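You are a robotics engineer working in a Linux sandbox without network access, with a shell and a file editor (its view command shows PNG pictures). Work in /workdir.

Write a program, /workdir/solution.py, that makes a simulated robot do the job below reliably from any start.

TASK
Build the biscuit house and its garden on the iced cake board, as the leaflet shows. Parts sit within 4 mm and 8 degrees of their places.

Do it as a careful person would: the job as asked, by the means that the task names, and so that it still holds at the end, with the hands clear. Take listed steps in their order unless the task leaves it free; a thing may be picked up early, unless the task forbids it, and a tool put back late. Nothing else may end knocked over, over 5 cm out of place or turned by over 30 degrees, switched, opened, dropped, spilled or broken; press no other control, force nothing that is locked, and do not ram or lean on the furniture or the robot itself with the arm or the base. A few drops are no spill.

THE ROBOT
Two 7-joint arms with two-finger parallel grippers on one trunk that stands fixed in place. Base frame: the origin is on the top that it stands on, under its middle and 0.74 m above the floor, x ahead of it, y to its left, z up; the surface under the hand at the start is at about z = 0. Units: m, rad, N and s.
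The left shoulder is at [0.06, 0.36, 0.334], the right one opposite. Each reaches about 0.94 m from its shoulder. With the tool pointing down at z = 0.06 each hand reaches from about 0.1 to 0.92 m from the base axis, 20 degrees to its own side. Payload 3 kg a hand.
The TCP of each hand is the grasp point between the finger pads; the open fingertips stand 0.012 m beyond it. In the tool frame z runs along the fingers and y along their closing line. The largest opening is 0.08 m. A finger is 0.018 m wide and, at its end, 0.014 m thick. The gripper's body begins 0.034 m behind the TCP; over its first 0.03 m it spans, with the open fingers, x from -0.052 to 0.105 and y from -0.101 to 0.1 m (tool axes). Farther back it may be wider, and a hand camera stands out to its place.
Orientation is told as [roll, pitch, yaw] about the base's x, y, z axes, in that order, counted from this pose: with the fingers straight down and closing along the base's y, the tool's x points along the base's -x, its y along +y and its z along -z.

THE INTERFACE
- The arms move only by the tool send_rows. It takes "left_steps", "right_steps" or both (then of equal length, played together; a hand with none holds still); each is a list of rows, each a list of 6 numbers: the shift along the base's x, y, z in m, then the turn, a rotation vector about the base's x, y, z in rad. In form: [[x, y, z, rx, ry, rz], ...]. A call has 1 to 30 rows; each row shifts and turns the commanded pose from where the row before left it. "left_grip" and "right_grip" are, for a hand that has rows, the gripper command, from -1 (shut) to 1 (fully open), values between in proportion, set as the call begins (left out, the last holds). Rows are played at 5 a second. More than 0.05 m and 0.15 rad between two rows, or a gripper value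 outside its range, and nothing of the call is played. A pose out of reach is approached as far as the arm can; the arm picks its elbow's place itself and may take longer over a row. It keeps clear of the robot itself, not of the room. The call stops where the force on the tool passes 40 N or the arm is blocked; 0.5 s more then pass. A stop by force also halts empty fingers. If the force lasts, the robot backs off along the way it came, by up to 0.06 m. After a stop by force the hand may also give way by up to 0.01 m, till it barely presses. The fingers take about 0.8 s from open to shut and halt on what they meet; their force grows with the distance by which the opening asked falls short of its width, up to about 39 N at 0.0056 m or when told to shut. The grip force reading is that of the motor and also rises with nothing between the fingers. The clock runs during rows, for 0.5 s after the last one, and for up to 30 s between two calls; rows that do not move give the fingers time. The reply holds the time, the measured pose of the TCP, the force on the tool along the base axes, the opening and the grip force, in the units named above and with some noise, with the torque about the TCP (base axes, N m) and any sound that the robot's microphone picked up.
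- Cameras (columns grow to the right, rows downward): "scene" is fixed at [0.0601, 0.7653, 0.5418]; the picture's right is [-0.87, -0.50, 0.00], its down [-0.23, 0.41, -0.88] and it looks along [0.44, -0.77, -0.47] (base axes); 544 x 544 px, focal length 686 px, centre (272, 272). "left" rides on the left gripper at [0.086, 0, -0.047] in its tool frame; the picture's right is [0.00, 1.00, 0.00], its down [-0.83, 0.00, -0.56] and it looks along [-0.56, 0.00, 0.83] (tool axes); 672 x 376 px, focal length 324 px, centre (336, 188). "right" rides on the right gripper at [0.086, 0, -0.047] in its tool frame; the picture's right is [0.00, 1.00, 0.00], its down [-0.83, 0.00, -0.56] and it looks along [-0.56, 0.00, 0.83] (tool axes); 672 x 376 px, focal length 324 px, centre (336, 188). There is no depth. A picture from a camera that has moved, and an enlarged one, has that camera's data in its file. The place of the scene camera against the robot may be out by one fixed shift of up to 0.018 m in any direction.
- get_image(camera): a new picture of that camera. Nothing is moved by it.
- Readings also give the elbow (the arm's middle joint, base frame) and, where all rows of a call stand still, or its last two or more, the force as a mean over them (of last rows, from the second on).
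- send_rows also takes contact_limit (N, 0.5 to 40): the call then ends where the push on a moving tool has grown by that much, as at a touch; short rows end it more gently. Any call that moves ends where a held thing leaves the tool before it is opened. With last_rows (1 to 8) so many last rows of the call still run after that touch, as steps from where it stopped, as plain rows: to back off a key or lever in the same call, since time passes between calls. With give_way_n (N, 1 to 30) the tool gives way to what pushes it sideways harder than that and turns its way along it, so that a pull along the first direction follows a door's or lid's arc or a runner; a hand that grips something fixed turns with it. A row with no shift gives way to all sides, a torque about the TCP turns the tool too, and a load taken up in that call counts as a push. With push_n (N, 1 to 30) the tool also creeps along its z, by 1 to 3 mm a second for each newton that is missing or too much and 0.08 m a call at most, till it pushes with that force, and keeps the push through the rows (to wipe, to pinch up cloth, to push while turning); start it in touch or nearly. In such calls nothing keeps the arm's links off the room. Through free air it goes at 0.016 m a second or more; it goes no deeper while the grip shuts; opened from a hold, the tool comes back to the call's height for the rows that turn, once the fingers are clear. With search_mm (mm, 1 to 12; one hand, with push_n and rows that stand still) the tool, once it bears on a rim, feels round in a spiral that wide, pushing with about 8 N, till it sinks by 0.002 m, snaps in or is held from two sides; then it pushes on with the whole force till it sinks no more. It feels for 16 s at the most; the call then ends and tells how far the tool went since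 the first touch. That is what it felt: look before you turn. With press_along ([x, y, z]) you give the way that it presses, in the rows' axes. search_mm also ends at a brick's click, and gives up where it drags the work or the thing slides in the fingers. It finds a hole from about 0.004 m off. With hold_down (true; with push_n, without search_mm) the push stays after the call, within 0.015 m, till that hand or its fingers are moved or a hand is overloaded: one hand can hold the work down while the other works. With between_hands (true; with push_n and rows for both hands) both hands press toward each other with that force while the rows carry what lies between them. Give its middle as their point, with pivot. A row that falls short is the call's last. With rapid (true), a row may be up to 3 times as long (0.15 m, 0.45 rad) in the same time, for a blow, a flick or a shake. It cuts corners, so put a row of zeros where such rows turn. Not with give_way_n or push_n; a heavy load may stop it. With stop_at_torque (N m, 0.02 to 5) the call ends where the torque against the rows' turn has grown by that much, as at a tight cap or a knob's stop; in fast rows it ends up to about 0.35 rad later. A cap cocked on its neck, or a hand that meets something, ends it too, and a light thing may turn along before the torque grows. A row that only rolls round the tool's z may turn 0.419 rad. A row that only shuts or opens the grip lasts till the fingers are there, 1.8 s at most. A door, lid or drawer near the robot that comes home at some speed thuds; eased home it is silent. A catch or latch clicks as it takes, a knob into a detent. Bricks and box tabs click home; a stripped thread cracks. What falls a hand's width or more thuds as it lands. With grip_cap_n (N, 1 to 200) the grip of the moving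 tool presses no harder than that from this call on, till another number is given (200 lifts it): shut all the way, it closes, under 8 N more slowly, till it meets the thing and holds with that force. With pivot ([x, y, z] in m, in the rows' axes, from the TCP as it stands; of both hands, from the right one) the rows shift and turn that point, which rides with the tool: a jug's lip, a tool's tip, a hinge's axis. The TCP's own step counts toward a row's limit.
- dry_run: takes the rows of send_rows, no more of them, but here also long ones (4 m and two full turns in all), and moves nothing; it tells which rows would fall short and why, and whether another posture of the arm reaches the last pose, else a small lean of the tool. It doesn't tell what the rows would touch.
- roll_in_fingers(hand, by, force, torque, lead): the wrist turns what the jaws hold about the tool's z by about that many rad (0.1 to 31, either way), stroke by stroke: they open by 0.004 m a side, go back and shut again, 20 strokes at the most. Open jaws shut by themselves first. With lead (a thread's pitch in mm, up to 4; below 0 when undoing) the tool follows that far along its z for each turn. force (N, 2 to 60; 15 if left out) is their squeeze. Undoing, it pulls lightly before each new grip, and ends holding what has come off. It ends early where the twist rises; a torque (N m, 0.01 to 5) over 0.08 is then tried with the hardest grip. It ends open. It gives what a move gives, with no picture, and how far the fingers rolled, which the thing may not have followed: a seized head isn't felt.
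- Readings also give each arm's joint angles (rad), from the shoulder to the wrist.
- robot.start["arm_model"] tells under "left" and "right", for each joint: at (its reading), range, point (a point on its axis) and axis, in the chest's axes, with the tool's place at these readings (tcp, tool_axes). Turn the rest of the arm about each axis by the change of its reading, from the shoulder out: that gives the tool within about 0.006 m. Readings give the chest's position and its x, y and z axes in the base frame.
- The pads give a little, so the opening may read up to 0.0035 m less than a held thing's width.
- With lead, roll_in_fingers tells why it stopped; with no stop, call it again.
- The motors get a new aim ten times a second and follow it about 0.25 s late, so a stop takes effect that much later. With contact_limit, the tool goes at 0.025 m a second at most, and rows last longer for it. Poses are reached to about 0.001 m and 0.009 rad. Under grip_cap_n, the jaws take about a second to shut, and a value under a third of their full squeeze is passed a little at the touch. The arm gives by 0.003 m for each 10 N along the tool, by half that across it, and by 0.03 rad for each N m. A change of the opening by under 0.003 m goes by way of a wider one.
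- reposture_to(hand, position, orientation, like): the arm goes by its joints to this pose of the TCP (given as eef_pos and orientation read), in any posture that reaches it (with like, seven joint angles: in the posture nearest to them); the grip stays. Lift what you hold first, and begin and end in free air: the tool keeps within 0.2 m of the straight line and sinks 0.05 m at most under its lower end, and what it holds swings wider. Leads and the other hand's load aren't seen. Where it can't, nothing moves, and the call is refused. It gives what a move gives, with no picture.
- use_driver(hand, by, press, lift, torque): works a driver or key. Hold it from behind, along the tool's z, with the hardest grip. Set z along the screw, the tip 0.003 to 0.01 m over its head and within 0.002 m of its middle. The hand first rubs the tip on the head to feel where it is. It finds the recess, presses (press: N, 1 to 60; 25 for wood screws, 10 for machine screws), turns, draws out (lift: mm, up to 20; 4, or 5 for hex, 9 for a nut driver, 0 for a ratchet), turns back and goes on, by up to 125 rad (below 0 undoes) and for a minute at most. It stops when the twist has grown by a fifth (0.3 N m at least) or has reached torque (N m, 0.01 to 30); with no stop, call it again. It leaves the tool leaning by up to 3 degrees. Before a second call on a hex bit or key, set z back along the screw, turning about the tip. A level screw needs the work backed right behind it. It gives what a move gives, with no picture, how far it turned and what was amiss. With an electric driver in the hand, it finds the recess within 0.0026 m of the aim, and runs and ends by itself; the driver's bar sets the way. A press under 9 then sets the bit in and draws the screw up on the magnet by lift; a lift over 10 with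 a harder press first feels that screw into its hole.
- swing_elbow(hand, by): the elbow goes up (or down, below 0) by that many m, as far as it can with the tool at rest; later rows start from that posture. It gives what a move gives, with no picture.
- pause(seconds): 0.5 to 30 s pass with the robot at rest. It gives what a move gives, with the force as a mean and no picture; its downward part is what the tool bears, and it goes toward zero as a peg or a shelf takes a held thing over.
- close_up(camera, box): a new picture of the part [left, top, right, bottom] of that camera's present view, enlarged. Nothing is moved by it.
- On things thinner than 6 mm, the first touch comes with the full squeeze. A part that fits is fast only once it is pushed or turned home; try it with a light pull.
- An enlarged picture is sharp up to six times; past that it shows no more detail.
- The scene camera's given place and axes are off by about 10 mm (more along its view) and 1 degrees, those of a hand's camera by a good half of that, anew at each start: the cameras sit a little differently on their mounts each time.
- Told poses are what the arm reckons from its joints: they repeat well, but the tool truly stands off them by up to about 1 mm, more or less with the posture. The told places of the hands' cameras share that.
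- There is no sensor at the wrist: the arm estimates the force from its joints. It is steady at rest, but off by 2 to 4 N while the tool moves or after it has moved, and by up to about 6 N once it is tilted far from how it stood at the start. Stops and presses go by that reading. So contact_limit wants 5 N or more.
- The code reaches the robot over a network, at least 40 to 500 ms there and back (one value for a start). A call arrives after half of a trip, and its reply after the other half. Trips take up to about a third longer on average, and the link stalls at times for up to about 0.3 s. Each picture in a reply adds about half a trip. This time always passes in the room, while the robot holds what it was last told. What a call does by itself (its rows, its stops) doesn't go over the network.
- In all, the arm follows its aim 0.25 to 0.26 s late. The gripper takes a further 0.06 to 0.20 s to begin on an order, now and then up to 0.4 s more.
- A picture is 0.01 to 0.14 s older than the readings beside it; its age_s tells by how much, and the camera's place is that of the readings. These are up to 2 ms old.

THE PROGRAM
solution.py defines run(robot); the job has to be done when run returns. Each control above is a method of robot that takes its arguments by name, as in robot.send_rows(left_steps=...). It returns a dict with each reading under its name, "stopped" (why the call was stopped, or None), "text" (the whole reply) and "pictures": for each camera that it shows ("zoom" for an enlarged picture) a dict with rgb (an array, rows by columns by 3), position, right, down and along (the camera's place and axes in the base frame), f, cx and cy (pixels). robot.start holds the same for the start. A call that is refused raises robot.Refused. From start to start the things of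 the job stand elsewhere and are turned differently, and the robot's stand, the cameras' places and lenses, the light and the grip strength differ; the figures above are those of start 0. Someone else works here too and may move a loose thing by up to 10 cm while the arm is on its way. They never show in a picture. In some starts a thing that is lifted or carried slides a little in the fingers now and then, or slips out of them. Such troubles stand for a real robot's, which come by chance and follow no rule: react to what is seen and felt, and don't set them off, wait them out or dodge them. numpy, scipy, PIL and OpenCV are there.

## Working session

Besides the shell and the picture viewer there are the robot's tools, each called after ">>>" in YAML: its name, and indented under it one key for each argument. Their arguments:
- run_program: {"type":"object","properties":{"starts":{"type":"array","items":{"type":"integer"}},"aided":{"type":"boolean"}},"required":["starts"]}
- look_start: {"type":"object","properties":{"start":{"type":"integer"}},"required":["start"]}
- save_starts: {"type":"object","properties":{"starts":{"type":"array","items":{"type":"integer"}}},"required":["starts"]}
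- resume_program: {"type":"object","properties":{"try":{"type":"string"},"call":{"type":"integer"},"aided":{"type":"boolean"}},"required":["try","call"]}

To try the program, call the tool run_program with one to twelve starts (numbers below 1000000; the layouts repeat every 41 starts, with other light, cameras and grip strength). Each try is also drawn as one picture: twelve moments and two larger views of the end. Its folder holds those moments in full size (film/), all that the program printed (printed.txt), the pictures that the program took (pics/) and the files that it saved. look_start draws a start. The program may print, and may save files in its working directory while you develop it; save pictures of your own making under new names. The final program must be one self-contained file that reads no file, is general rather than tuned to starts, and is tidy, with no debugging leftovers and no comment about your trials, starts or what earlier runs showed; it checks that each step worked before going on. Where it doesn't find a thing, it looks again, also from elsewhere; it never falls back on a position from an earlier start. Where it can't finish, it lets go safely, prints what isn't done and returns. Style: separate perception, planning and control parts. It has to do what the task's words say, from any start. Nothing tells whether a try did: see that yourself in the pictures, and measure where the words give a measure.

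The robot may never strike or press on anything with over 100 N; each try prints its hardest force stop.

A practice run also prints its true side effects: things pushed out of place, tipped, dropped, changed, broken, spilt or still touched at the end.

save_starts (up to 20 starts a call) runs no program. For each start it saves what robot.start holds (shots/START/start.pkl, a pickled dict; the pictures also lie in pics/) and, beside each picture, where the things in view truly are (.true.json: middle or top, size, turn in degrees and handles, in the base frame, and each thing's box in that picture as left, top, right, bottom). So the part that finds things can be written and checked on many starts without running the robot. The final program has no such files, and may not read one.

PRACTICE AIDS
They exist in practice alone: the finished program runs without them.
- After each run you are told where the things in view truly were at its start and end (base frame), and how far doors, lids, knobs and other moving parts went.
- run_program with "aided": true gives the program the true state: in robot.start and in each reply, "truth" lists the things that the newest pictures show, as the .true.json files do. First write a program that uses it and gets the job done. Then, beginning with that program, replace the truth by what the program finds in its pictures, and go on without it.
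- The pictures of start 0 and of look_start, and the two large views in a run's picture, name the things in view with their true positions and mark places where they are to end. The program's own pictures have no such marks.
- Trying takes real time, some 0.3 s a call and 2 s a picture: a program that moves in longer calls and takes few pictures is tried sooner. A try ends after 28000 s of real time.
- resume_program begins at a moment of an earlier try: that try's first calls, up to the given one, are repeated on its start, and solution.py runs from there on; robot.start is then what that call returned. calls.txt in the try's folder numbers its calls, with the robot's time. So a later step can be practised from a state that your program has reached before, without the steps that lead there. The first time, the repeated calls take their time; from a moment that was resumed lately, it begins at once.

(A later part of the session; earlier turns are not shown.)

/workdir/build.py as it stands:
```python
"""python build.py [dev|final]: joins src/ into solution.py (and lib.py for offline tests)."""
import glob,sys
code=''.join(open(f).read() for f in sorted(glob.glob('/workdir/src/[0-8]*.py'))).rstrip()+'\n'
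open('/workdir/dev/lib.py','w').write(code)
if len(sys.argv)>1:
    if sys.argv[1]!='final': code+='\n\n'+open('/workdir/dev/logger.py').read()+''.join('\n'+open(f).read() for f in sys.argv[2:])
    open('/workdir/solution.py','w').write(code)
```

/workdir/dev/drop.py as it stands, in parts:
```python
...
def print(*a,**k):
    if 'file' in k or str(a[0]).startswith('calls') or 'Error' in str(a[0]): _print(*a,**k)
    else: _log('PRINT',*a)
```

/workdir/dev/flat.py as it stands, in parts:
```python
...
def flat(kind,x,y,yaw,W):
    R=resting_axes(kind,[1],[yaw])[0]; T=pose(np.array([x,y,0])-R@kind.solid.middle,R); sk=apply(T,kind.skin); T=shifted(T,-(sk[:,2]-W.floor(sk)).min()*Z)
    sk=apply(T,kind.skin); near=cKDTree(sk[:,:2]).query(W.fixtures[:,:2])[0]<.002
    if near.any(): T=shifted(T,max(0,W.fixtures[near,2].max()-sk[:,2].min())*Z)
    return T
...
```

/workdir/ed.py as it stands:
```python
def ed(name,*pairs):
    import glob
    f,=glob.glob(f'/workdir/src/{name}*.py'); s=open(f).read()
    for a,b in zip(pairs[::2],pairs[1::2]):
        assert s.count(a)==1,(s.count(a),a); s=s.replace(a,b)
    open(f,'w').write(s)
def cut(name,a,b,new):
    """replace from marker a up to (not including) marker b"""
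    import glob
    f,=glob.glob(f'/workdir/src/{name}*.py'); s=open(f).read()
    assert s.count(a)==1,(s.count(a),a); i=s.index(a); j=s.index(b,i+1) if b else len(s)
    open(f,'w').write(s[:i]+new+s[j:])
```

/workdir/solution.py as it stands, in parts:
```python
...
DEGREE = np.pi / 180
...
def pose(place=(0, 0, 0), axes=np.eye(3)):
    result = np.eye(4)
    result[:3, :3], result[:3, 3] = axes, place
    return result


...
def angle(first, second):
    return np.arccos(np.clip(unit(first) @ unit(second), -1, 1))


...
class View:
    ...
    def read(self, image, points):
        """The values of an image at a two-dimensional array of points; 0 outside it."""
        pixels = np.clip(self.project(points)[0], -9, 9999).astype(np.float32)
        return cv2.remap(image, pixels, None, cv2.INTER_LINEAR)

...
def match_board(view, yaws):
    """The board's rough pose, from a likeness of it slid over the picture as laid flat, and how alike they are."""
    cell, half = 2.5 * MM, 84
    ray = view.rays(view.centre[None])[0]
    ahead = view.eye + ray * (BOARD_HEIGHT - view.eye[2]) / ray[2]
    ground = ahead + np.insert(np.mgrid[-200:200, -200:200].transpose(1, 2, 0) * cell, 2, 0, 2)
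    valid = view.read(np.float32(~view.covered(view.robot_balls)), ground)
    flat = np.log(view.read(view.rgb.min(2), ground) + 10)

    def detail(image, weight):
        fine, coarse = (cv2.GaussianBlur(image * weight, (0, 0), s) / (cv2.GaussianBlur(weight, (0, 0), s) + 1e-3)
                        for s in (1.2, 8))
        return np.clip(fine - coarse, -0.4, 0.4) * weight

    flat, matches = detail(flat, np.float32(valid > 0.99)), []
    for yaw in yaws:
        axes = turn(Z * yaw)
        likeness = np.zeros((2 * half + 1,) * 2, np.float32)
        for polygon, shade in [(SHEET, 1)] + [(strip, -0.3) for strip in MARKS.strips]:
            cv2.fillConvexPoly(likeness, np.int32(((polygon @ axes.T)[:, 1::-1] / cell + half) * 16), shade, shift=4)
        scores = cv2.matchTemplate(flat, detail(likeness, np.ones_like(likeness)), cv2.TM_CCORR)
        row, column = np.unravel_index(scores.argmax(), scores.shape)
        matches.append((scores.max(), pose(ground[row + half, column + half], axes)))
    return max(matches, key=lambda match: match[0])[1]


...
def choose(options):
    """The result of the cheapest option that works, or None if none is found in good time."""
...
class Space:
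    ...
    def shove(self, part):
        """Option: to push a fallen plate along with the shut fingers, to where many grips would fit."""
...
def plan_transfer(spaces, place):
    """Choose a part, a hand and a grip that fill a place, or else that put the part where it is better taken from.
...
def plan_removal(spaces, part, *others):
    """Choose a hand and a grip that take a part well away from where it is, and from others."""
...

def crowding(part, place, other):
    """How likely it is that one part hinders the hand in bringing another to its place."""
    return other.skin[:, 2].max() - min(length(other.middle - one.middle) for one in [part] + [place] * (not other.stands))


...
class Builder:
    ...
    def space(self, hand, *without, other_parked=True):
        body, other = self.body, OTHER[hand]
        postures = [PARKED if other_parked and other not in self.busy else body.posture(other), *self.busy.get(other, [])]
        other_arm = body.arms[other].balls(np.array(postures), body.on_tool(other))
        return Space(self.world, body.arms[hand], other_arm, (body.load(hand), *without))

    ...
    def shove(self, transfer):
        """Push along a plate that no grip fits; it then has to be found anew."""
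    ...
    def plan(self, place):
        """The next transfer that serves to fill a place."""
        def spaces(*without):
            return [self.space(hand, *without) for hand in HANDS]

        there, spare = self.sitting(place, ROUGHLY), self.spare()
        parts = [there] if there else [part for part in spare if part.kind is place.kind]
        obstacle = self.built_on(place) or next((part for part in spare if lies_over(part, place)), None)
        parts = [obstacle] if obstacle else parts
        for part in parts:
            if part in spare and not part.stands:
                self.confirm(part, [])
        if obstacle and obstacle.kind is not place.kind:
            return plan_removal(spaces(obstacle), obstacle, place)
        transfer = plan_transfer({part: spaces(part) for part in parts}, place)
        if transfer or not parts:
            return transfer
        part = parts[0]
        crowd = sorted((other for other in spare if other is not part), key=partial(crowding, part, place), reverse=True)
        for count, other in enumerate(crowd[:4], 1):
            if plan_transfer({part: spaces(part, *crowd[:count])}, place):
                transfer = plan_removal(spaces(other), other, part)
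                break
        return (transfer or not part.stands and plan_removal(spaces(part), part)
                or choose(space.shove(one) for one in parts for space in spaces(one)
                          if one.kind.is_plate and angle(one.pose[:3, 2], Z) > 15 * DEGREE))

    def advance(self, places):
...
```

```bash
cd /workdir && cat > /tmp/e.py <<'E'
from ed import *
ed('60','''        return (transfer or not part.stands and plan_removal(spaces(part), part)
                or choose(space.shove(one) for one in parts for space in spaces(one)
                          if one.kind.is_plate and angle(one.pose[:3, 2], Z) > 15 * DEGREE))
''','''        return transfer or not part.stands and plan_removal(spaces(part), part) or plan_shove(candidates)
''','''        transfer = plan_transfer({part: spaces(part) for part in parts}, place)
''','''        candidates = {part: spaces(part) for part in parts}
        transfer = plan_transfer(candidates, place)
''')
ed('40','''def crowding(''','''def plan_shove(spaces):
    """Choose a leaning or fallen plate, a hand and a way to push it along; spaces is as for plan_transfer."""
    return choose(space.shove(part) for part in spaces for space in spaces[part]
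                  if part.kind.is_plate and angle(part.pose[:3, 2], Z) > 15 * DEGREE)


def crowding(''')
ed('30',''' as laid flat, and how alike they are."""''',''' as laid flat."""''')
E
python - < /tmp/e.py; python build.py final; python - <<'E'
import ast,re,collections
s=open('/workdir/solution.py').read(); t=ast.parse(s)
words=collections.Counter(re.findall(r'[A-Za-z_]\w*',s))
names=[n.name for n in ast.walk(t) if isinstance(n,(ast.FunctionDef,ast.ClassDef))]+[n.id for n in ast.walk(t) if isinstance(n,ast.Name) and isinstance(n.ctx,ast.Store)]+[a.asname or a.name for n in ast.walk(t) if isinstance(n,(ast.Import,ast.ImportFrom)) for a in n.names]
print([n for n in set(names) if words[n]<2], max(map(len,s.splitlines())), len(s.splitlines()))
E
rm -rf /tmp/src_v035; cp -r src /tmp/src_v035; df -h /workdir | tail -1
```

```text
[] 129 2278
/dev/vda        252G   13G   69G  16% /
```

>>> run_program:
  starts: [300,301,302,303,304,305,306]

```text
start 300: the program ran to its end; ended at 1302 s after 586 calls; force stops 0; side effects: none; picture: runs/035_start300/film.png
truly, at the start (base frame, m): biscuit wall middle [0.24, 0.185, 0.039], turned -90.0 degrees; biscuit roof middle [0.332, 0.185, 0.045], turned -90.0 degrees; biscuit gable middle [0.424, 0.185, 0.06], turned -90.0 degrees; biscuit fence middle [0.36, -0.34, 0.027], turned -90.0 degrees; short tree half middle [0.415, -0.34, 0.034], turned -90.0 degrees; tall tree half middle [0.47, -0.34, 0.048], turned -90.0 degrees; biscuit wall middle [0.286, 0.185, 0.039], turned -90.0 degrees; biscuit roof middle [0.378, 0.185, 0.045], turned -90.0 degrees; biscuit gable middle [0.47, 0.185, 0.06], turned -90.0 degrees; biscuit fence middle [0.36, -0.445, 0.027], turned -90.0 degrees; short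 tree half middle [0.415, -0.445, 0.034], turned -90.0 degrees; tall tree half middle [0.47, -0.445, 0.048], turned -90.0 degrees; biscuit door middle [0.305, -0.34, 0.032], turned -90.0 degrees; biscuit chimney middle [0.166, -0.236, 0.021], turned 68.0 degrees; yellow gumdrop middle [0.195, -0.388, 0.01], turned -107.0 degrees; purple gumdrop middle [0.169, -0.134, 0.01], turned -99.0 degrees
truly, at the end (base frame, m): biscuit wall middle [0.39, -0.085, 0.052], turned 179.0 degrees; biscuit roof middle [0.391, -0.015, 0.101], turned 0.0 degrees; biscuit gable middle [0.435, -0.045, 0.073], turned -90.0 degrees; biscuit fence middle [0.256, 0.009, 0.04], turned -89.0 degrees; short tree half middle [0.424, -0.17, 0.047], turned -90.0 degrees; tall tree half middle [0.423, -0.169, 0.061], turned 179.0 degrees; biscuit wall middle [0.39, -0.004, 0.052], turned 179.0 degrees; biscuit roof middle [0.39, -0.075, 0.101], turned 0.0 degrees; biscuit gable middle [0.346, -0.045, 0.073], turned -90.0 degrees; biscuit fence middle [0.257, -0.099, 0.04], turned 90.0 degrees; short tree half middle [0.35, -0.22, 0.047], turned -90.0 degrees; tall tree half middle [0.351, -0.219, 0.061], turned 179.0 degrees; biscuit door middle [0.326, -0.045, 0.045], turned 90.0 degrees; biscuit chimney middle [0.39, -0.045, 0.137], turned 90.0 degrees; yellow gumdrop middle [0.32, -0.144, 0.033], turned 76.0 degrees; purple gumdrop middle [0.27, -0.183, 0.033], turned -97.0 degrees
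At the gable: it has slid in the fingers.
The house and its garden are built.

start 301: the program ran to its end; ended at 1556 s after 673 calls; force stops 0; side effects: none; picture: runs/035_start301/film.png
truly, at the start (base frame, m): biscuit wall middle [0.24, 0.285, 0.039], turned -90.0 degrees; biscuit roof middle [0.332, 0.285, 0.045], turned -90.0 degrees; biscuit gable middle [0.424, 0.285, 0.06], turned -90.0 degrees; biscuit fence middle [0.36, -0.24, 0.027], turned -90.0 degrees; short tree half middle [0.415, -0.24, 0.034], turned -90.0 degrees; tall tree half middle [0.47, -0.24, 0.048], turned -90.0 degrees; biscuit wall middle [0.286, 0.285, 0.039], turned -90.0 degrees; biscuit roof middle [0.378, 0.285, 0.045], turned -90.0 degrees; biscuit gable middle [0.47, 0.285, 0.06], turned -90.0 degrees; biscuit fence middle [0.36, -0.345, 0.027], turned -90.0 degrees; short tree half middle [0.415, -0.345, 0.034], turned -90.0 degrees; tall tree half middle [0.47, -0.345, 0.048], turned -90.0 degrees; biscuit door middle [0.305, -0.24, 0.032], turned -90.0 degrees; biscuit chimney middle [0.197, -0.411, 0.021], turned -55.0 degrees; yellow gumdrop middle [0.187, -0.254, 0.01], turned 140.0 degrees; purple gumdrop middle [0.343, -0.461, 0.009], turned -31.0 degrees
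truly, at the end (base frame, m): biscuit wall middle [0.391, 0.095, 0.052], turned -180.0 degrees; biscuit roof middle [0.391, 0.024, 0.102], turned 0.0 degrees; biscuit gable middle [0.434, 0.054, 0.073], turned 90.0 degrees; biscuit fence middle [0.256, 0.11, 0.04], turned -89.0 degrees; short tree half middle [0.424, -0.07, 0.047], turned 90.0 degrees; tall tree half middle [0.423, -0.07, 0.061], turned -1.0 degrees; biscuit wall middle [0.39, 0.015, 0.052], turned -180.0 degrees; biscuit roof middle [0.39, 0.084, 0.102], turned -180.0 degrees; biscuit gable middle [0.347, 0.054, 0.073], turned -90.0 degrees; biscuit fence middle [0.258, -0.001, 0.04], turned 90.0 degrees; short tree half middle [0.349, -0.121, 0.047], turned -90.0 degrees; tall tree half middle [0.35, -0.119, 0.061], turned 180.0 degrees; biscuit chimney middle [0.39, 0.054, 0.138], turned -90.0 degrees; yellow gumdrop middle [0.321, -0.046, 0.033], turned -36.0 degrees; purple gumdrop middle [0.271, -0.082, 0.033], turned -169.0 degrees; orange gumdrop middle [0.27, -0.135, 0.033], turned 156.0 degrees
At the orange gumdrop: the orange gumdrop is not where it was.
The house and its garden are built.

start 302: the program ran to its end; ended at 1615 s after 772 calls; force stops 0; side effects: none; picture: runs/035_start302/film.png
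truly, at the start (base frame, m): biscuit wall middle [0.24, 0.285, 0.039], turned -90.0 degrees; biscuit roof middle [0.332, 0.285, 0.045], turned -90.0 degrees; biscuit gable middle [0.424, 0.285, 0.06], turned -90.0 degrees; biscuit fence middle [0.36, -0.24, 0.027], turned -90.0 degrees; short tree half middle [0.415, -0.24, 0.034], turned -90.0 degrees; tall tree half middle [0.47, -0.24, 0.048], turned -90.0 degrees; biscuit wall middle [0.286, 0.285, 0.039], turned -90.0 degrees; biscuit roof middle [0.378, 0.285, 0.045], turned -90.0 degrees; biscuit gable middle [0.47, 0.285, 0.06], turned -90.0 degrees; biscuit fence middle [0.36, -0.345, 0.027], turned -90.0 degrees; short tree half middle [0.415, -0.345, 0.034], turned -90.0 degrees; tall tree half middle [0.47, -0.345, 0.048], turned -90.0 degrees; biscuit door middle [0.305, -0.24, 0.032], turned -90.0 degrees; biscuit chimney middle [0.475, -0.401, 0.031], turned -9.0 degrees; purple gumdrop middle [0.187, 0.034, 0.01], turned 113.0 degrees; orange gumdrop middle [0.421, -0.426, 0.009], turned -17.0 degrees
truly, at the end (base frame, m): biscuit wall middle [0.39, 0.095, 0.052], turned -180.0 degrees; biscuit roof middle [0.391, 0.025, 0.101], turned 0.0 degrees; biscuit gable middle [0.345, 0.055, 0.073], turned 90.0 degrees; biscuit fence middle [0.257, 0.0, 0.04], turned 90.0 degrees; short tree half middle [0.423, -0.07, 0.047], turned 90.0 degrees; tall tree half middle [0.424, -0.07, 0.061], turned 1.0 degrees; biscuit wall middle [0.39, 0.015, 0.052], turned -180.0 degrees; biscuit roof middle [0.39, 0.085, 0.101], turned 0.0 degrees; biscuit gable middle [0.434, 0.055, 0.073], turned -90.0 degrees; biscuit fence middle [0.257, 0.11, 0.04], turned -90.0 degrees; short tree half middle [0.35,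 -0.12, 0.047], turned -90.0 degrees; tall tree half middle [0.35, -0.12, 0.061], turned 180.0 degrees; biscuit door middle [0.326, 0.055, 0.045], turned 91.0 degrees; biscuit chimney middle [0.39, 0.055, 0.138], turned 90.0 degrees; yellow gumdrop middle [0.32, -0.045, 0.033], turned -53.0 degrees; purple gumdrop middle [0.27, -0.083, 0.033], turned -63.0 degrees
At the fence: it slipped out of the fingers.
At the orange gumdrop: the orange gumdrop is not where it was.
The house and its garden are built.

start 303: the program ran to its end; ended at 1402 s after 626 calls; force stops 0; side effects: none; picture: runs/035_start303/film.png
truly, at the start (base frame, m): biscuit wall middle [0.24, 0.185, 0.039], turned -90.0 degrees; biscuit roof middle [0.332, 0.185, 0.045], turned -90.0 degrees; biscuit gable middle [0.424, 0.185, 0.06], turned -90.0 degrees; biscuit fence middle [0.36, -0.34, 0.027], turned -90.0 degrees; short tree half middle [0.415, -0.34, 0.034], turned -90.0 degrees; tall tree half middle [0.47, -0.34, 0.048], turned -90.0 degrees; biscuit wall middle [0.286, 0.185, 0.039], turned -90.0 degrees; biscuit roof middle [0.378, 0.185, 0.045], turned -90.0 degrees; biscuit gable middle [0.47, 0.185, 0.06], turned -90.0 degrees; biscuit fence middle [0.36, -0.445, 0.027], turned -90.0 degrees; short tree half middle [0.415, -0.445, 0.034], turned -90.0 degrees; tall tree half middle [0.47, -0.445, 0.048], turned -90.0 degrees; biscuit door middle [0.305, -0.34, 0.032], turned -90.0 degrees; biscuit chimney middle [0.513, -0.398, 0.025], turned -125.0 degrees; yellow gumdrop middle [0.522, -0.344, 0.01], turned 151.0 degrees; purple gumdrop middle [0.521, -0.214, 0.01], turned -180.0 degrees
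truly, at the end (base frame, m): biscuit wall middle [0.391, -0.004, 0.052], turned 180.0 degrees; biscuit roof middle [0.39, -0.015, 0.101], turned 0.0 degrees; biscuit gable middle [0.434, -0.045, 0.073], turned -90.0 degrees; biscuit fence middle [0.256, 0.01, 0.04], turned -89.0 degrees; short tree half middle [0.423, -0.17, 0.047], turned -91.0 degrees; tall tree half middle [0.423, -0.17, 0.061], turned 180.0 degrees; biscuit wall middle [0.391, -0.084, 0.052], turned -180.0 degrees; biscuit roof middle [0.39, -0.075, 0.101], turned 0.0 degrees; biscuit gable middle [0.347, -0.045, 0.073], turned -90.0 degrees; biscuit fence middle [0.257, -0.1, 0.04], turned 90.0 degrees; short tree half middle [0.35, -0.22, 0.047], turned -89.0 degrees; tall tree half middle [0.35, -0.219, 0.061], turned -180.0 degrees; biscuit door middle [0.326, -0.044, 0.045], turned 90.0 degrees; biscuit chimney middle [0.391, -0.045, 0.137], turned -90.0 degrees; yellow gumdrop middle [0.319, -0.145, 0.033], turned 99.0 degrees; purple gumdrop middle [0.27, -0.183, 0.033], turned -14.0 degrees
At the short tree half: it met something on the way down.
At the short tree half: it has slid in the fingers.
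The house and its garden are built.

start 304: the program ran to its end; ended at 1918 s after 727 calls; force stops 0; side effects: none; picture: runs/035_start304/film.png
truly, at the start (base frame, m): biscuit wall middle [0.24, 0.085, 0.039], turned -90.0 degrees; biscuit roof middle [0.332, 0.085, 0.045], turned -90.0 degrees; biscuit gable middle [0.424, 0.085, 0.06], turned -90.0 degrees; biscuit fence middle [0.36, -0.44, 0.027], turned -90.0 degrees; short tree half middle [0.415, -0.44, 0.034], turned -90.0 degrees; tall tree half middle [0.47, -0.44, 0.048], turned -90.0 degrees; biscuit wall middle [0.286, 0.085, 0.039], turned -90.0 degrees; biscuit roof middle [0.378, 0.085, 0.045], turned -90.0 degrees; biscuit gable middle [0.47, 0.085, 0.06], turned -90.0 degrees; biscuit fence middle [0.36, -0.545, 0.027], turned -90.0 degrees; short tree half middle [0.415, -0.545, 0.034], turned -90.0 degrees; tall tree half middle [0.47, -0.545, 0.048], turned -90.0 degrees; biscuit door middle [0.305, -0.44, 0.032], turned -90.0 degrees; biscuit chimney middle [0.323, -0.581, 0.031], turned -46.0 degrees; yellow gumdrop middle [0.24, -0.619, 0.009], turned 144.0 degrees; purple gumdrop middle [0.201, -0.499, 0.01], turned -7.0 degrees
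truly, at the end (base frame, m): biscuit wall middle [0.39, -0.185, 0.052], turned -180.0 degrees; biscuit roof middle [0.39, -0.175, 0.101], turned 0.0 degrees; biscuit gable middle [0.346, -0.145, 0.073], turned -90.0 degrees; biscuit fence middle [0.257, -0.09, 0.04], turned 91.0 degrees; short tree half middle [0.35, -0.319, 0.047], turned -90.0 degrees; tall tree half middle [0.35, -0.32, 0.061], turned 179.0 degrees; biscuit wall middle [0.39, -0.105, 0.052], turned -180.0 degrees; biscuit roof middle [0.39, -0.115, 0.101], turned -180.0 degrees; biscuit gable middle [0.435, -0.145, 0.073], turned -90.0 degrees; biscuit fence middle [0.256, -0.199, 0.04], turned 90.0 degrees; short tree half middle [0.422, -0.27, 0.047], turned -91.0 degrees; tall tree half middle [0.423, -0.269, 0.061], turned -1.0 degrees; biscuit door middle [0.325, -0.145, 0.045], turned 90.0 degrees; biscuit chimney middle [0.389, -0.145, 0.137], turned 90.0 degrees; yellow gumdrop middle [0.32, -0.245, 0.033], turned -26.0 degrees; purple gumdrop middle [0.269, -0.283, 0.033], turned 64.0 degrees
At the roof: it slipped out of the fingers.
At the roof: it slipped out of the fingers.
The house and its garden are built.

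start 305: the program ran to its end; ended at 1914 s after 900 calls; force stops 0; side effects: none; picture: runs/035_start305/film.png
truly, at the start (base frame, m): biscuit wall middle [0.24, 0.285, 0.039], turned -90.0 degrees; biscuit roof middle [0.332, 0.285, 0.045], turned -90.0 degrees; biscuit gable middle [0.424, 0.285, 0.06], turned -90.0 degrees; biscuit fence middle [0.36, -0.24, 0.027], turned -90.0 degrees; short tree half middle [0.415, -0.24, 0.034], turned -90.0 degrees; tall tree half middle [0.47, -0.24, 0.048], turned -90.0 degrees; biscuit wall middle [0.286, 0.285, 0.039], turned -90.0 degrees; biscuit roof middle [0.378, 0.285, 0.045], turned -90.0 degrees; biscuit gable middle [0.47, 0.285, 0.06], turned -90.0 degrees; biscuit fence middle [0.36, -0.345, 0.027], turned -90.0 degrees; short tree half middle [0.415, -0.345, 0.034], turned -90.0 degrees; tall tree half middle [0.47, -0.345, 0.048], turned -90.0 degrees; biscuit door middle [0.305, -0.24, 0.032], turned -90.0 degrees; biscuit chimney middle [0.555, -0.202, 0.021], turned 81.0 degrees; yellow gumdrop middle [0.193, -0.394, 0.01], turned 8.0 degrees; purple gumdrop middle [0.566, -0.313, 0.01], turned -44.0 degrees
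truly, at the end (base frame, m): biscuit wall middle [0.391, 0.095, 0.052], turned 0.0 degrees; biscuit roof middle [0.391, 0.025, 0.101], turned 0.0 degrees; biscuit gable middle [0.435, 0.055, 0.073], turned 90.0 degrees; biscuit fence middle [0.257, 0.111, 0.04], turned -90.0 degrees; short tree half middle [0.35, -0.119, 0.047], turned -89.0 degrees; tall tree half middle [0.423, -0.07, 0.061], turned -1.0 degrees; biscuit wall middle [0.391, 0.015, 0.052], turned 180.0 degrees; biscuit roof middle [0.391, 0.085, 0.102], turned -180.0 degrees; biscuit gable middle [0.347, 0.055, 0.073], turned -90.0 degrees; biscuit fence middle [0.258, 0.0, 0.04], turned 90.0 degrees; short tree half middle [0.423, -0.07, 0.047], turned -91.0 degrees; tall tree half middle [0.351, -0.119, 0.061], turned -180.0 degrees; biscuit door middle [0.326, 0.055, 0.045], turned 90.0 degrees; biscuit chimney middle [0.391, 0.055, 0.138], turned 90.0 degrees; yellow gumdrop middle [0.32, -0.044, 0.033], turned 161.0 degrees; purple gumdrop middle [0.27, -0.082, 0.033], turned 56.0 degrees
At the wall: it has slid in the fingers.
At the wall: it slipped out of the fingers.
At the orange gumdrop: it has slid in the fingers.
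At the orange gumdrop: the fingers did not get round it.
At the orange gumdrop: the fingers did not get round it.
The house and its garden are built.

start 306: the program ran to its end; ended at 1550 s after 647 calls; force stops 0; side effects: none; picture: runs/035_start306/film.png
truly, at the start (base frame, m): biscuit wall middle [0.24, 0.085, 0.039], turned -90.0 degrees; biscuit roof middle [0.332, 0.085, 0.045], turned -90.0 degrees; biscuit gable middle [0.424, 0.085, 0.06], turned -90.0 degrees; biscuit fence middle [0.36, -0.44, 0.027], turned -90.0 degrees; short tree half middle [0.415, -0.44, 0.034], turned -90.0 degrees; tall tree half middle [0.47, -0.44, 0.048], turned -90.0 degrees; biscuit wall middle [0.286, 0.085, 0.039], turned -90.0 degrees; biscuit roof middle [0.378, 0.085, 0.045], turned -90.0 degrees; biscuit gable middle [0.47, 0.085, 0.06], turned -90.0 degrees; biscuit fence middle [0.36, -0.545, 0.027], turned -90.0 degrees; short tree half middle [0.415, -0.545, 0.034], turned -90.0 degrees; tall tree half middle [0.47, -0.545, 0.048], turned -90.0 degrees; biscuit door middle [0.305, -0.44, 0.032], turned -90.0 degrees; biscuit chimney middle [0.151, -0.268, 0.021], turned 93.0 degrees; biscuit house leaflet middle [0.625, 0.004, 0.133], turned -89.0 degrees; blue bottle middle [0.85, -0.33, 0.434], turned 90.0 degrees
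truly, at the end (base frame, m): biscuit wall middle [0.39, -0.105, 0.052], turned -180.0 degrees; biscuit roof middle [0.39, -0.115, 0.101], turned 180.0 degrees; biscuit gable middle [0.346, -0.145, 0.073], turned -90.0 degrees; biscuit fence middle [0.257, -0.09, 0.04], turned -90.0 degrees; short tree half middle [0.423, -0.269, 0.047], turned -91.0 degrees; tall tree half middle [0.423, -0.27, 0.061], turned -180.0 degrees; biscuit wall middle [0.39, -0.186, 0.052], turned 180.0 degrees; biscuit roof middle [0.391, -0.175, 0.101], turned 0.0 degrees; biscuit gable middle [0.434, -0.145, 0.073], turned -90.0 degrees; biscuit fence middle [0.257, -0.2, 0.04], turned 90.0 degrees; short tree half middle [0.35, -0.32, 0.047], turned -90.0 degrees; tall tree half middle [0.35, -0.32, 0.061], turned 180.0 degrees; biscuit door middle [0.326, -0.146, 0.045], turned 90.0 degrees; biscuit chimney middle [0.391, -0.145, 0.137], turned -90.0 degrees; yellow gumdrop middle [0.32, -0.245, 0.033], turned -125.0 degrees; purple gumdrop middle [0.27, -0.283, 0.033], turned 8.0 degrees
The house and its garden are built.
```

```bash
cd /workdir && cat dev/endv.py; python dev/endv.py 035; ls runs/035_start300 runs/035_start300/film; ls runs/035_start300/pics | tail -6
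```

```text
import sys,glob,json,numpy as np
from PIL import Image
ds=[f for p in sys.argv[1:] for f in sorted(glob.glob('/workdir/runs/%s*'%p))]
ims=[]
for d in ds:
    L=int(d.split('start')[1])%41
    off=np.array([-.05*(L==5),-.05 if L in(6,27) else -.1 if L in(5,9,13,16,30,31,33) else -.2 if L in (11,17,19,21,24,28,34) else 0,0])
    fs=sorted(glob.glob(d+'/pics/*.json'),key=lambda f:-int(f.split('/')[-1].split('_')[0]))
    for k,f in enumerate(fs):
        j=json.load(open(f)); im=Image.open(f[:-4]+'png'); ok=True
        for P in ([.27,-.135,.033],[.32,-.045,.033]):
            p=np.array(P)+off-j['position']; z=p@j['along']; u=j['cx']+j['f']*(p@j['right'])/z; v=j['cy']+j['f']*(p@j['down'])/z
            ok&=bool(z>0 and 20<u<im.size[0]-20 and 20<v<im.size[1]-20 and j['along'][2]<-.85)
        if ok: break
    print(d[-8:],f.split('/')[-1],k); ims.append(im.rotate(180))
w,h=660,370
o=Image.new('RGB',(w*3,h*((len(ims)+2)//3)))
for k,i in enumerate(ims): o.paste(i.resize((w,h)),((k%3)*w,(k//3)*h))
o.save('/tmp/a.png')
start300 638_left.json 1
start301 731_left.json 1
start302 800_left.json 9
start303 665_left.json 6
start304 766_left.json 7
start305 946_left.json 4
start306 684_left.json 8
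runs/035_start300:
calls.txt
film
film.png
pics
printed.txt
solution.py

runs/035_start300/film:
00_0s.png
01_35s.png
02_78s.png
03_120s.png
04_203s.png
05_297s.png
06_470s.png
07_643s.png
08_841s.png
09_992s.png
10_1161s.png
11_1302s.png
636_left.json
636_left.png
638_left.json
638_left.png
642_right.json
642_right.png
```

View /tmp/a.png

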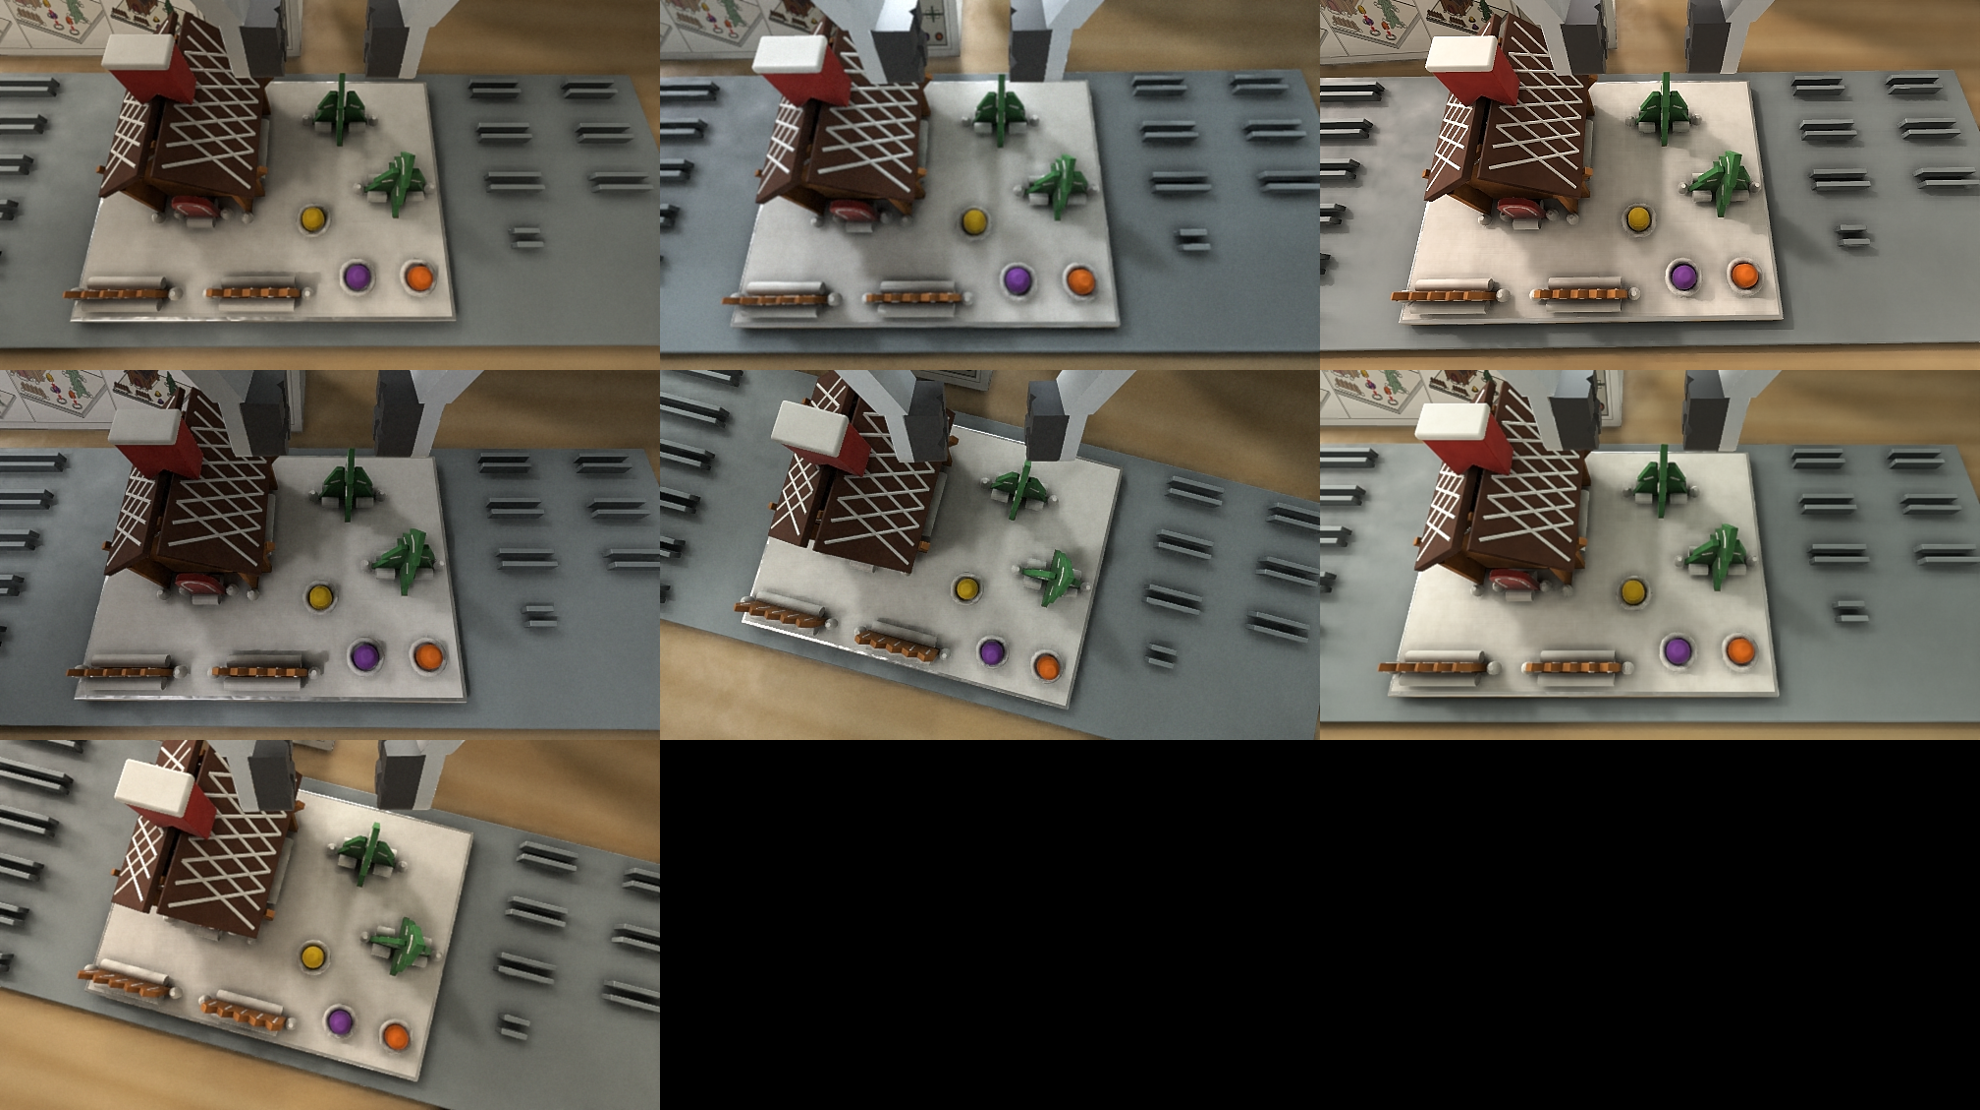

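>>> run_program:
  starts: [307,308,309,310,311,312,313]

```text
start 307: the program ran to its end; ended at 1533 s after 629 calls; force stops 0; side effects: none; picture: runs/036_start307/film.png
truly, at the start (base frame, m): biscuit wall middle [0.24, 0.285, 0.039], turned -90.0 degrees; biscuit roof middle [0.332, 0.285, 0.045], turned -90.0 degrees; biscuit gable middle [0.424, 0.285, 0.06], turned -90.0 degrees; biscuit fence middle [0.36, -0.24, 0.027], turned -90.0 degrees; short tree half middle [0.415, -0.24, 0.034], turned -90.0 degrees; tall tree half middle [0.47, -0.24, 0.048], turned -90.0 degrees; biscuit wall middle [0.286, 0.285, 0.039], turned -90.0 degrees; biscuit roof middle [0.378, 0.285, 0.045], turned -90.0 degrees; biscuit gable middle [0.47, 0.285, 0.06], turned -90.0 degrees; biscuit fence middle [0.36, -0.345, 0.027], turned -90.0 degrees; short tree half middle [0.415, -0.345, 0.034], turned -90.0 degrees; tall tree half middle [0.47, -0.345, 0.048], turned -90.0 degrees; biscuit door middle [0.305, -0.24, 0.032], turned -90.0 degrees; biscuit chimney middle [0.533, -0.158, 0.021], turned 110.0 degrees; yellow gumdrop middle [0.295, -0.287, 0.02], turned 92.0 degrees; purple gumdrop middle [0.181, -0.277, 0.01], turned -127.0 degrees
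truly, at the end (base frame, m): biscuit wall middle [0.39, 0.095, 0.052], turned -179.0 degrees; biscuit roof middle [0.39, 0.025, 0.102], turned 1.0 degrees; biscuit gable middle [0.434, 0.056, 0.073], turned 90.0 degrees; biscuit fence middle [0.256, 0.109, 0.04], turned -89.0 degrees; short tree half middle [0.424, -0.069, 0.047], turned 90.0 degrees; tall tree half middle [0.423, -0.07, 0.061], turned 0.0 degrees; biscuit wall middle [0.39, 0.015, 0.052], turned -180.0 degrees; biscuit roof middle [0.391, 0.085, 0.101], turned -179.0 degrees; biscuit gable middle [0.346, 0.055, 0.073], turned -90.0 degrees; biscuit fence middle [0.257, -0.001, 0.04], turned 90.0 degrees; short tree half middle [0.35, -0.12, 0.047], turned -89.0 degrees; tall tree half middle [0.351, -0.12, 0.061], turned -1.0 degrees; biscuit door middle [0.326, 0.054, 0.045], turned 90.0 degrees; biscuit chimney middle [0.39, 0.055, 0.138], turned 91.0 degrees; yellow gumdrop middle [0.32, -0.045, 0.033], turned 103.0 degrees; purple gumdrop middle [0.27, -0.083, 0.033], turned -143.0 degrees
At the tall tree half: it slipped out of the fingers.
The house and its garden are built.

start 308: the program ran to its end; ended at 1719 s after 796 calls; force stops 0; side effects: none; picture: runs/036_start308/film.png
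truly, at the start (base frame, m): biscuit wall middle [0.24, 0.085, 0.039], turned -90.0 degrees; biscuit roof middle [0.332, 0.085, 0.045], turned -90.0 degrees; biscuit gable middle [0.424, 0.085, 0.06], turned -90.0 degrees; biscuit fence middle [0.36, -0.44, 0.027], turned -90.0 degrees; short tree half middle [0.415, -0.44, 0.034], turned -90.0 degrees; tall tree half middle [0.47, -0.44, 0.048], turned -90.0 degrees; biscuit wall middle [0.286, 0.085, 0.039], turned -90.0 degrees; biscuit roof middle [0.378, 0.085, 0.045], turned -90.0 degrees; biscuit gable middle [0.47, 0.085, 0.06], turned -90.0 degrees; biscuit fence middle [0.36, -0.545, 0.027], turned -90.0 degrees; short tree half middle [0.415, -0.545, 0.034], turned -90.0 degrees; tall tree half middle [0.47, -0.545, 0.048], turned -90.0 degrees; biscuit door middle [0.305, -0.44, 0.032], turned -90.0 degrees; biscuit chimney middle [0.183, -0.26, 0.021], turned 73.0 degrees; yellow gumdrop middle [0.521, -0.592, 0.01], turned 38.0 degrees; orange gumdrop middle [0.38, -0.638, 0.01], turned -130.0 degrees
truly, at the end (base frame, m): biscuit wall middle [0.39, -0.186, 0.052], turned 180.0 degrees; biscuit roof middle [0.391, -0.115, 0.102], turned -180.0 degrees; biscuit gable middle [0.434, -0.145, 0.073], turned -90.0 degrees; biscuit fence middle [0.257, -0.09, 0.04], turned -90.0 degrees; short tree half middle [0.35, -0.319, 0.047], turned -90.0 degrees; tall tree half middle [0.423, -0.27, 0.061], turned -180.0 degrees; biscuit wall middle [0.39, -0.105, 0.052], turned 180.0 degrees; biscuit roof middle [0.391, -0.175, 0.102], turned 0.0 degrees; biscuit gable middle [0.347, -0.145, 0.073], turned -90.0 degrees; biscuit fence middle [0.258, -0.2, 0.04], turned 90.0 degrees; short tree half middle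 [0.423, -0.27, 0.047], turned -90.0 degrees; tall tree half middle [0.35, -0.32, 0.061], turned -179.0 degrees; biscuit door middle [0.326, -0.145, 0.045], turned 90.0 degrees; biscuit chimney middle [0.391, -0.145, 0.138], turned 90.0 degrees; yellow gumdrop middle [0.321, -0.246, 0.033], turned 130.0 degrees; purple gumdrop middle [0.27, -0.282, 0.033], turned 133.0 degrees
At the fence: it has slid in the fingers.
At the purple gumdrop: the yellow gumdrop is not where it was.
The house and its garden are built.

start 309: the program ran to its end; ended at 1269 s after 603 calls; force stops 0; side effects: none; picture: runs/036_start309/film.png
truly, at the start (base frame, m): biscuit wall middle [0.24, 0.285, 0.039], turned -90.0 degrees; biscuit roof middle [0.332, 0.285, 0.045], turned -90.0 degrees; biscuit gable middle [0.424, 0.285, 0.06], turned -90.0 degrees; biscuit fence middle [0.36, -0.24, 0.027], turned -90.0 degrees; short tree half middle [0.415, -0.24, 0.034], turned -90.0 degrees; tall tree half middle [0.47, -0.24, 0.048], turned -90.0 degrees; biscuit wall middle [0.286, 0.285, 0.039], turned -90.0 degrees; biscuit roof middle [0.378, 0.285, 0.045], turned -90.0 degrees; biscuit gable middle [0.47, 0.285, 0.06], turned -90.0 degrees; biscuit fence middle [0.36, -0.345, 0.027], turned -90.0 degrees; short tree half middle [0.415, -0.345, 0.034], turned -90.0 degrees; tall tree half middle [0.47, -0.345, 0.048], turned -90.0 degrees; biscuit door middle [0.305, -0.24, 0.032], turned -90.0 degrees; biscuit chimney middle [0.211, -0.363, 0.025], turned -12.0 degrees; yellow gumdrop middle [0.171, -0.294, 0.01], turned -125.0 degrees; purple gumdrop middle [0.55, -0.174, 0.01], turned -109.0 degrees
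truly, at the end (base frame, m): biscuit wall middle [0.39, 0.096, 0.052], turned -180.0 degrees; biscuit roof middle [0.39, 0.026, 0.101], turned 0.0 degrees; biscuit gable middle [0.434, 0.056, 0.073], turned 90.0 degrees; biscuit fence middle [0.257, 0.11, 0.04], turned -90.0 degrees; short tree half middle [0.423, -0.07, 0.047], turned 90.0 degrees; tall tree half middle [0.423, -0.07, 0.061], turned 180.0 degrees; biscuit wall middle [0.39, 0.016, 0.052], turned 180.0 degrees; biscuit roof middle [0.39, 0.086, 0.101], turned -180.0 degrees; biscuit gable middle [0.347, 0.055, 0.073], turned -90.0 degrees; biscuit fence middle [0.257, 0.0, 0.04], turned 90.0 degrees; short tree half middle [0.351, -0.12, 0.047], turned -89.0 degrees; tall tree half middle [0.349, -0.12, 0.061], turned -179.0 degrees; biscuit door middle [0.326, 0.055, 0.045], turned 90.0 degrees; biscuit chimney middle [0.39, 0.056, 0.137], turned 90.0 degrees; yellow gumdrop middle [0.32, -0.045, 0.033], turned 99.0 degrees; purple gumdrop middle [0.27, -0.083, 0.033], turned -104.0 degrees
The house and its garden are built.

start 310: the program ran to its end; ended at 1376 s after 593 calls; force stops 0; side effects: none; picture: runs/036_start310/film.png
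truly, at the start (base frame, m): biscuit wall middle [0.24, 0.285, 0.039], turned -90.0 degrees; biscuit roof middle [0.332, 0.285, 0.045], turned -90.0 degrees; biscuit gable middle [0.424, 0.285, 0.06], turned -90.0 degrees; biscuit fence middle [0.36, -0.24, 0.027], turned -90.0 degrees; short tree half middle [0.415, -0.24, 0.034], turned -90.0 degrees; tall tree half middle [0.47, -0.24, 0.048], turned -90.0 degrees; biscuit wall middle [0.286, 0.285, 0.039], turned -90.0 degrees; biscuit roof middle [0.378, 0.285, 0.045], turned -90.0 degrees; biscuit gable middle [0.47, 0.285, 0.06], turned -90.0 degrees; biscuit fence middle [0.36, -0.345, 0.027], turned -90.0 degrees; short tree half middle [0.415, -0.345, 0.034], turned -90.0 degrees; tall tree half middle [0.47, -0.345, 0.048], turned -90.0 degrees; biscuit door middle [0.305, -0.24, 0.032], turned -90.0 degrees; biscuit chimney middle [0.142, -0.226, 0.021], turned 89.0 degrees; yellow gumdrop middle [0.204, -0.128, 0.01], turned 32.0 degrees; purple gumdrop middle [0.153, 0.028, 0.01], turned 116.0 degrees
truly, at the end (base frame, m): biscuit wall middle [0.39, 0.095, 0.052], turned 180.0 degrees; biscuit roof middle [0.39, 0.025, 0.101], turned 0.0 degrees; biscuit gable middle [0.433, 0.055, 0.073], turned 90.0 degrees; biscuit fence middle [0.258, 0.11, 0.04], turned -90.0 degrees; short tree half middle [0.423, -0.07, 0.047], turned 90.0 degrees; tall tree half middle [0.423, -0.07, 0.061], turned 180.0 degrees; biscuit wall middle [0.39, 0.015, 0.052], turned 179.0 degrees; biscuit roof middle [0.39, 0.085, 0.102], turned -180.0 degrees; biscuit gable middle [0.346, 0.055, 0.073], turned -90.0 degrees; biscuit fence middle [0.258, 0.001, 0.04], turned 90.0 degrees; short tree half middle [0.351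, -0.12, 0.047], turned -89.0 degrees; tall tree half middle [0.35, -0.119, 0.061], turned -180.0 degrees; biscuit door middle [0.326, 0.055, 0.045], turned 90.0 degrees; biscuit chimney middle [0.39, 0.056, 0.138], turned 90.0 degrees; yellow gumdrop middle [0.32, -0.045, 0.033], turned 134.0 degrees; purple gumdrop middle [0.271, -0.082, 0.033], turned 178.0 degrees
The house and its garden are built.

start 311: the program ran to its end; ended at 1587 s after 659 calls; force stops 0; side effects: none; picture: runs/036_start311/film.png
truly, at the start (base frame, m): biscuit wall middle [0.24, 0.085, 0.039], turned -90.0 degrees; biscuit roof middle [0.332, 0.085, 0.045], turned -90.0 degrees; biscuit gable middle [0.424, 0.085, 0.06], turned -90.0 degrees; biscuit fence middle [0.36, -0.44, 0.027], turned -90.0 degrees; short tree half middle [0.415, -0.44, 0.034], turned -90.0 degrees; tall tree half middle [0.47, -0.44, 0.048], turned -90.0 degrees; biscuit wall middle [0.286, 0.085, 0.039], turned -90.0 degrees; biscuit roof middle [0.378, 0.085, 0.045], turned -90.0 degrees; biscuit gable middle [0.47, 0.085, 0.06], turned -90.0 degrees; biscuit fence middle [0.36, -0.545, 0.027], turned -90.0 degrees; short tree half middle [0.415, -0.545, 0.034], turned -90.0 degrees; tall tree half middle [0.47, -0.545, 0.048], turned -90.0 degrees; biscuit door middle [0.305, -0.44, 0.032], turned -90.0 degrees; biscuit chimney middle [0.523, -0.344, 0.021], turned -8.0 degrees; orange gumdrop middle [0.246, -0.51, 0.02], turned 69.0 degrees; biscuit house leaflet middle [0.62, -0.015, 0.133], turned -90.0 degrees
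truly, at the end (base frame, m): biscuit wall middle [0.39, -0.185, 0.052], turned 180.0 degrees; biscuit roof middle [0.39, -0.115, 0.101], turned 180.0 degrees; biscuit gable middle [0.433, -0.145, 0.073], turned -90.0 degrees; biscuit fence middle [0.257, -0.09, 0.04], turned -90.0 degrees; short tree half middle [0.423, -0.27, 0.047], turned -91.0 degrees; tall tree half middle [0.351, -0.32, 0.061], turned 179.0 degrees; biscuit wall middle [0.39, -0.105, 0.052], turned -180.0 degrees; biscuit roof middle [0.389, -0.175, 0.101], turned 0.0 degrees; biscuit gable middle [0.346, -0.145, 0.073], turned -90.0 degrees; biscuit fence middle [0.257, -0.201, 0.04], turned 90.0 degrees; short tree half middle [0.351, -0.32, 0.047], turned -90.0 degrees; tall tree half middle [0.423, -0.27, 0.061], turned -1.0 degrees; biscuit door middle [0.326, -0.146, 0.045], turned 91.0 degrees; biscuit chimney middle [0.39, -0.145, 0.138], turned 90.0 degrees; yellow gumdrop middle [0.32, -0.246, 0.033], turned -135.0 degrees; purple gumdrop middle [0.271, -0.283, 0.033], turned -109.0 degrees
At the tall tree half: it has slid in the fingers.
At the fence: it has slid in the fingers.
The house and its garden are built.

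start 312: the program ran to its end; ended at 1465 s after 695 calls; force stops 0; side effects: none; picture: runs/036_start312/film.png
truly, at the start (base frame, m): biscuit wall middle [0.24, 0.285, 0.039], turned -90.0 degrees; biscuit roof middle [0.332, 0.285, 0.045], turned -90.0 degrees; biscuit gable middle [0.424, 0.285, 0.06], turned -90.0 degrees; biscuit fence middle [0.36, -0.24, 0.027], turned -90.0 degrees; short tree half middle [0.415, -0.24, 0.034], turned -90.0 degrees; tall tree half middle [0.47, -0.24, 0.048], turned -90.0 degrees; biscuit wall middle [0.286, 0.285, 0.039], turned -90.0 degrees; biscuit roof middle [0.378, 0.285, 0.045], turned -90.0 degrees; biscuit gable middle [0.47, 0.285, 0.06], turned -90.0 degrees; biscuit fence middle [0.36, -0.345, 0.027], turned -90.0 degrees; short tree half middle [0.415, -0.345, 0.034], turned -90.0 degrees; tall tree half middle [0.47, -0.345, 0.048], turned -90.0 degrees; biscuit door middle [0.305, -0.24, 0.032], turned -90.0 degrees; biscuit chimney middle [0.261, -0.409, 0.025], turned -125.0 degrees; yellow gumdrop middle [0.169, -0.123, 0.01], turned 30.0 degrees; purple gumdrop middle [0.537, -0.377, 0.01], turned -160.0 degrees
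truly, at the end (base frame, m): biscuit wall middle [0.39, 0.095, 0.052], turned 180.0 degrees; biscuit roof middle [0.389, 0.025, 0.102], turned 0.0 degrees; biscuit gable middle [0.433, 0.055, 0.073], turned 90.0 degrees; biscuit fence middle [0.257, 0.109, 0.04], turned -90.0 degrees; short tree half middle [0.423, -0.07, 0.047], turned -91.0 degrees; tall tree half middle [0.35, -0.12, 0.061], turned -180.0 degrees; biscuit wall middle [0.39, 0.015, 0.052], turned 180.0 degrees; biscuit roof middle [0.391, 0.085, 0.102], turned 180.0 degrees; biscuit gable middle [0.345, 0.055, 0.073], turned -90.0 degrees; biscuit fence middle [0.257, 0.001, 0.04], turned 90.0 degrees; short tree half middle [0.35, -0.12, 0.047], turned -90.0 degrees; tall tree half middle [0.422, -0.071, 0.061], turned 179.0 degrees; biscuit door middle [0.326, 0.054, 0.045], turned 90.0 degrees; biscuit chimney middle [0.39, 0.055, 0.138], turned -90.0 degrees; yellow gumdrop middle [0.32, -0.045, 0.033], turned -8.0 degrees; purple gumdrop middle [0.269, -0.083, 0.033], turned -77.0 degrees
At the purple gumdrop: the purple gumdrop is not where it was.
The house and its garden are built.

start 313: the program ran to its end; ended at 1316 s after 661 calls; force stops 0; side effects: none; picture: runs/036_start313/film.png
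truly, at the start (base frame, m): biscuit wall middle [0.24, 0.285, 0.039], turned -90.0 degrees; biscuit roof middle [0.332, 0.285, 0.045], turned -90.0 degrees; biscuit gable middle [0.424, 0.285, 0.06], turned -90.0 degrees; biscuit fence middle [0.36, -0.24, 0.027], turned -90.0 degrees; short tree half middle [0.415, -0.24, 0.034], turned -90.0 degrees; tall tree half middle [0.47, -0.24, 0.048], turned -90.0 degrees; biscuit wall middle [0.286, 0.285, 0.039], turned -90.0 degrees; biscuit roof middle [0.378, 0.285, 0.045], turned -90.0 degrees; biscuit gable middle [0.47, 0.285, 0.06], turned -90.0 degrees; biscuit fence middle [0.36, -0.345, 0.027], turned -90.0 degrees; short tree half middle [0.415, -0.345, 0.034], turned -90.0 degrees; tall tree half middle [0.47, -0.345, 0.048], turned -90.0 degrees; biscuit door middle [0.305, -0.24, 0.032], turned -90.0 degrees; biscuit chimney middle [0.146, -0.162, 0.021], turned -30.0 degrees; yellow gumdrop middle [0.468, -0.415, 0.01], turned 5.0 degrees; purple gumdrop middle [0.182, -0.236, 0.01], turned -71.0 degrees
truly, at the end (base frame, m): biscuit wall middle [0.39, 0.096, 0.052], turned -180.0 degrees; biscuit roof middle [0.39, 0.025, 0.101], turned 0.0 degrees; biscuit gable middle [0.434, 0.055, 0.073], turned 90.0 degrees; biscuit fence middle [0.257, 0.109, 0.04], turned -89.0 degrees; short tree half middle [0.422, -0.069, 0.047], turned -90.0 degrees; tall tree half middle [0.351, -0.119, 0.061], turned -180.0 degrees; biscuit wall middle [0.39, 0.016, 0.052], turned -180.0 degrees; biscuit roof middle [0.39, 0.085, 0.102], turned -180.0 degrees; biscuit gable middle [0.346, 0.055, 0.073], turned -90.0 degrees; biscuit fence middle [0.256, 0.001, 0.04], turned 90.0 degrees; short tree half middle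 [0.35, -0.12, 0.047], turned -90.0 degrees; tall tree half middle [0.423, -0.069, 0.061], turned 0.0 degrees; biscuit door middle [0.326, 0.056, 0.045], turned 90.0 degrees; biscuit chimney middle [0.389, 0.055, 0.138], turned -90.0 degrees; yellow gumdrop middle [0.318, -0.045, 0.033], turned 155.0 degrees; purple gumdrop middle [0.27, -0.083, 0.033], turned -74.0 degrees
The house and its garden are built.
```

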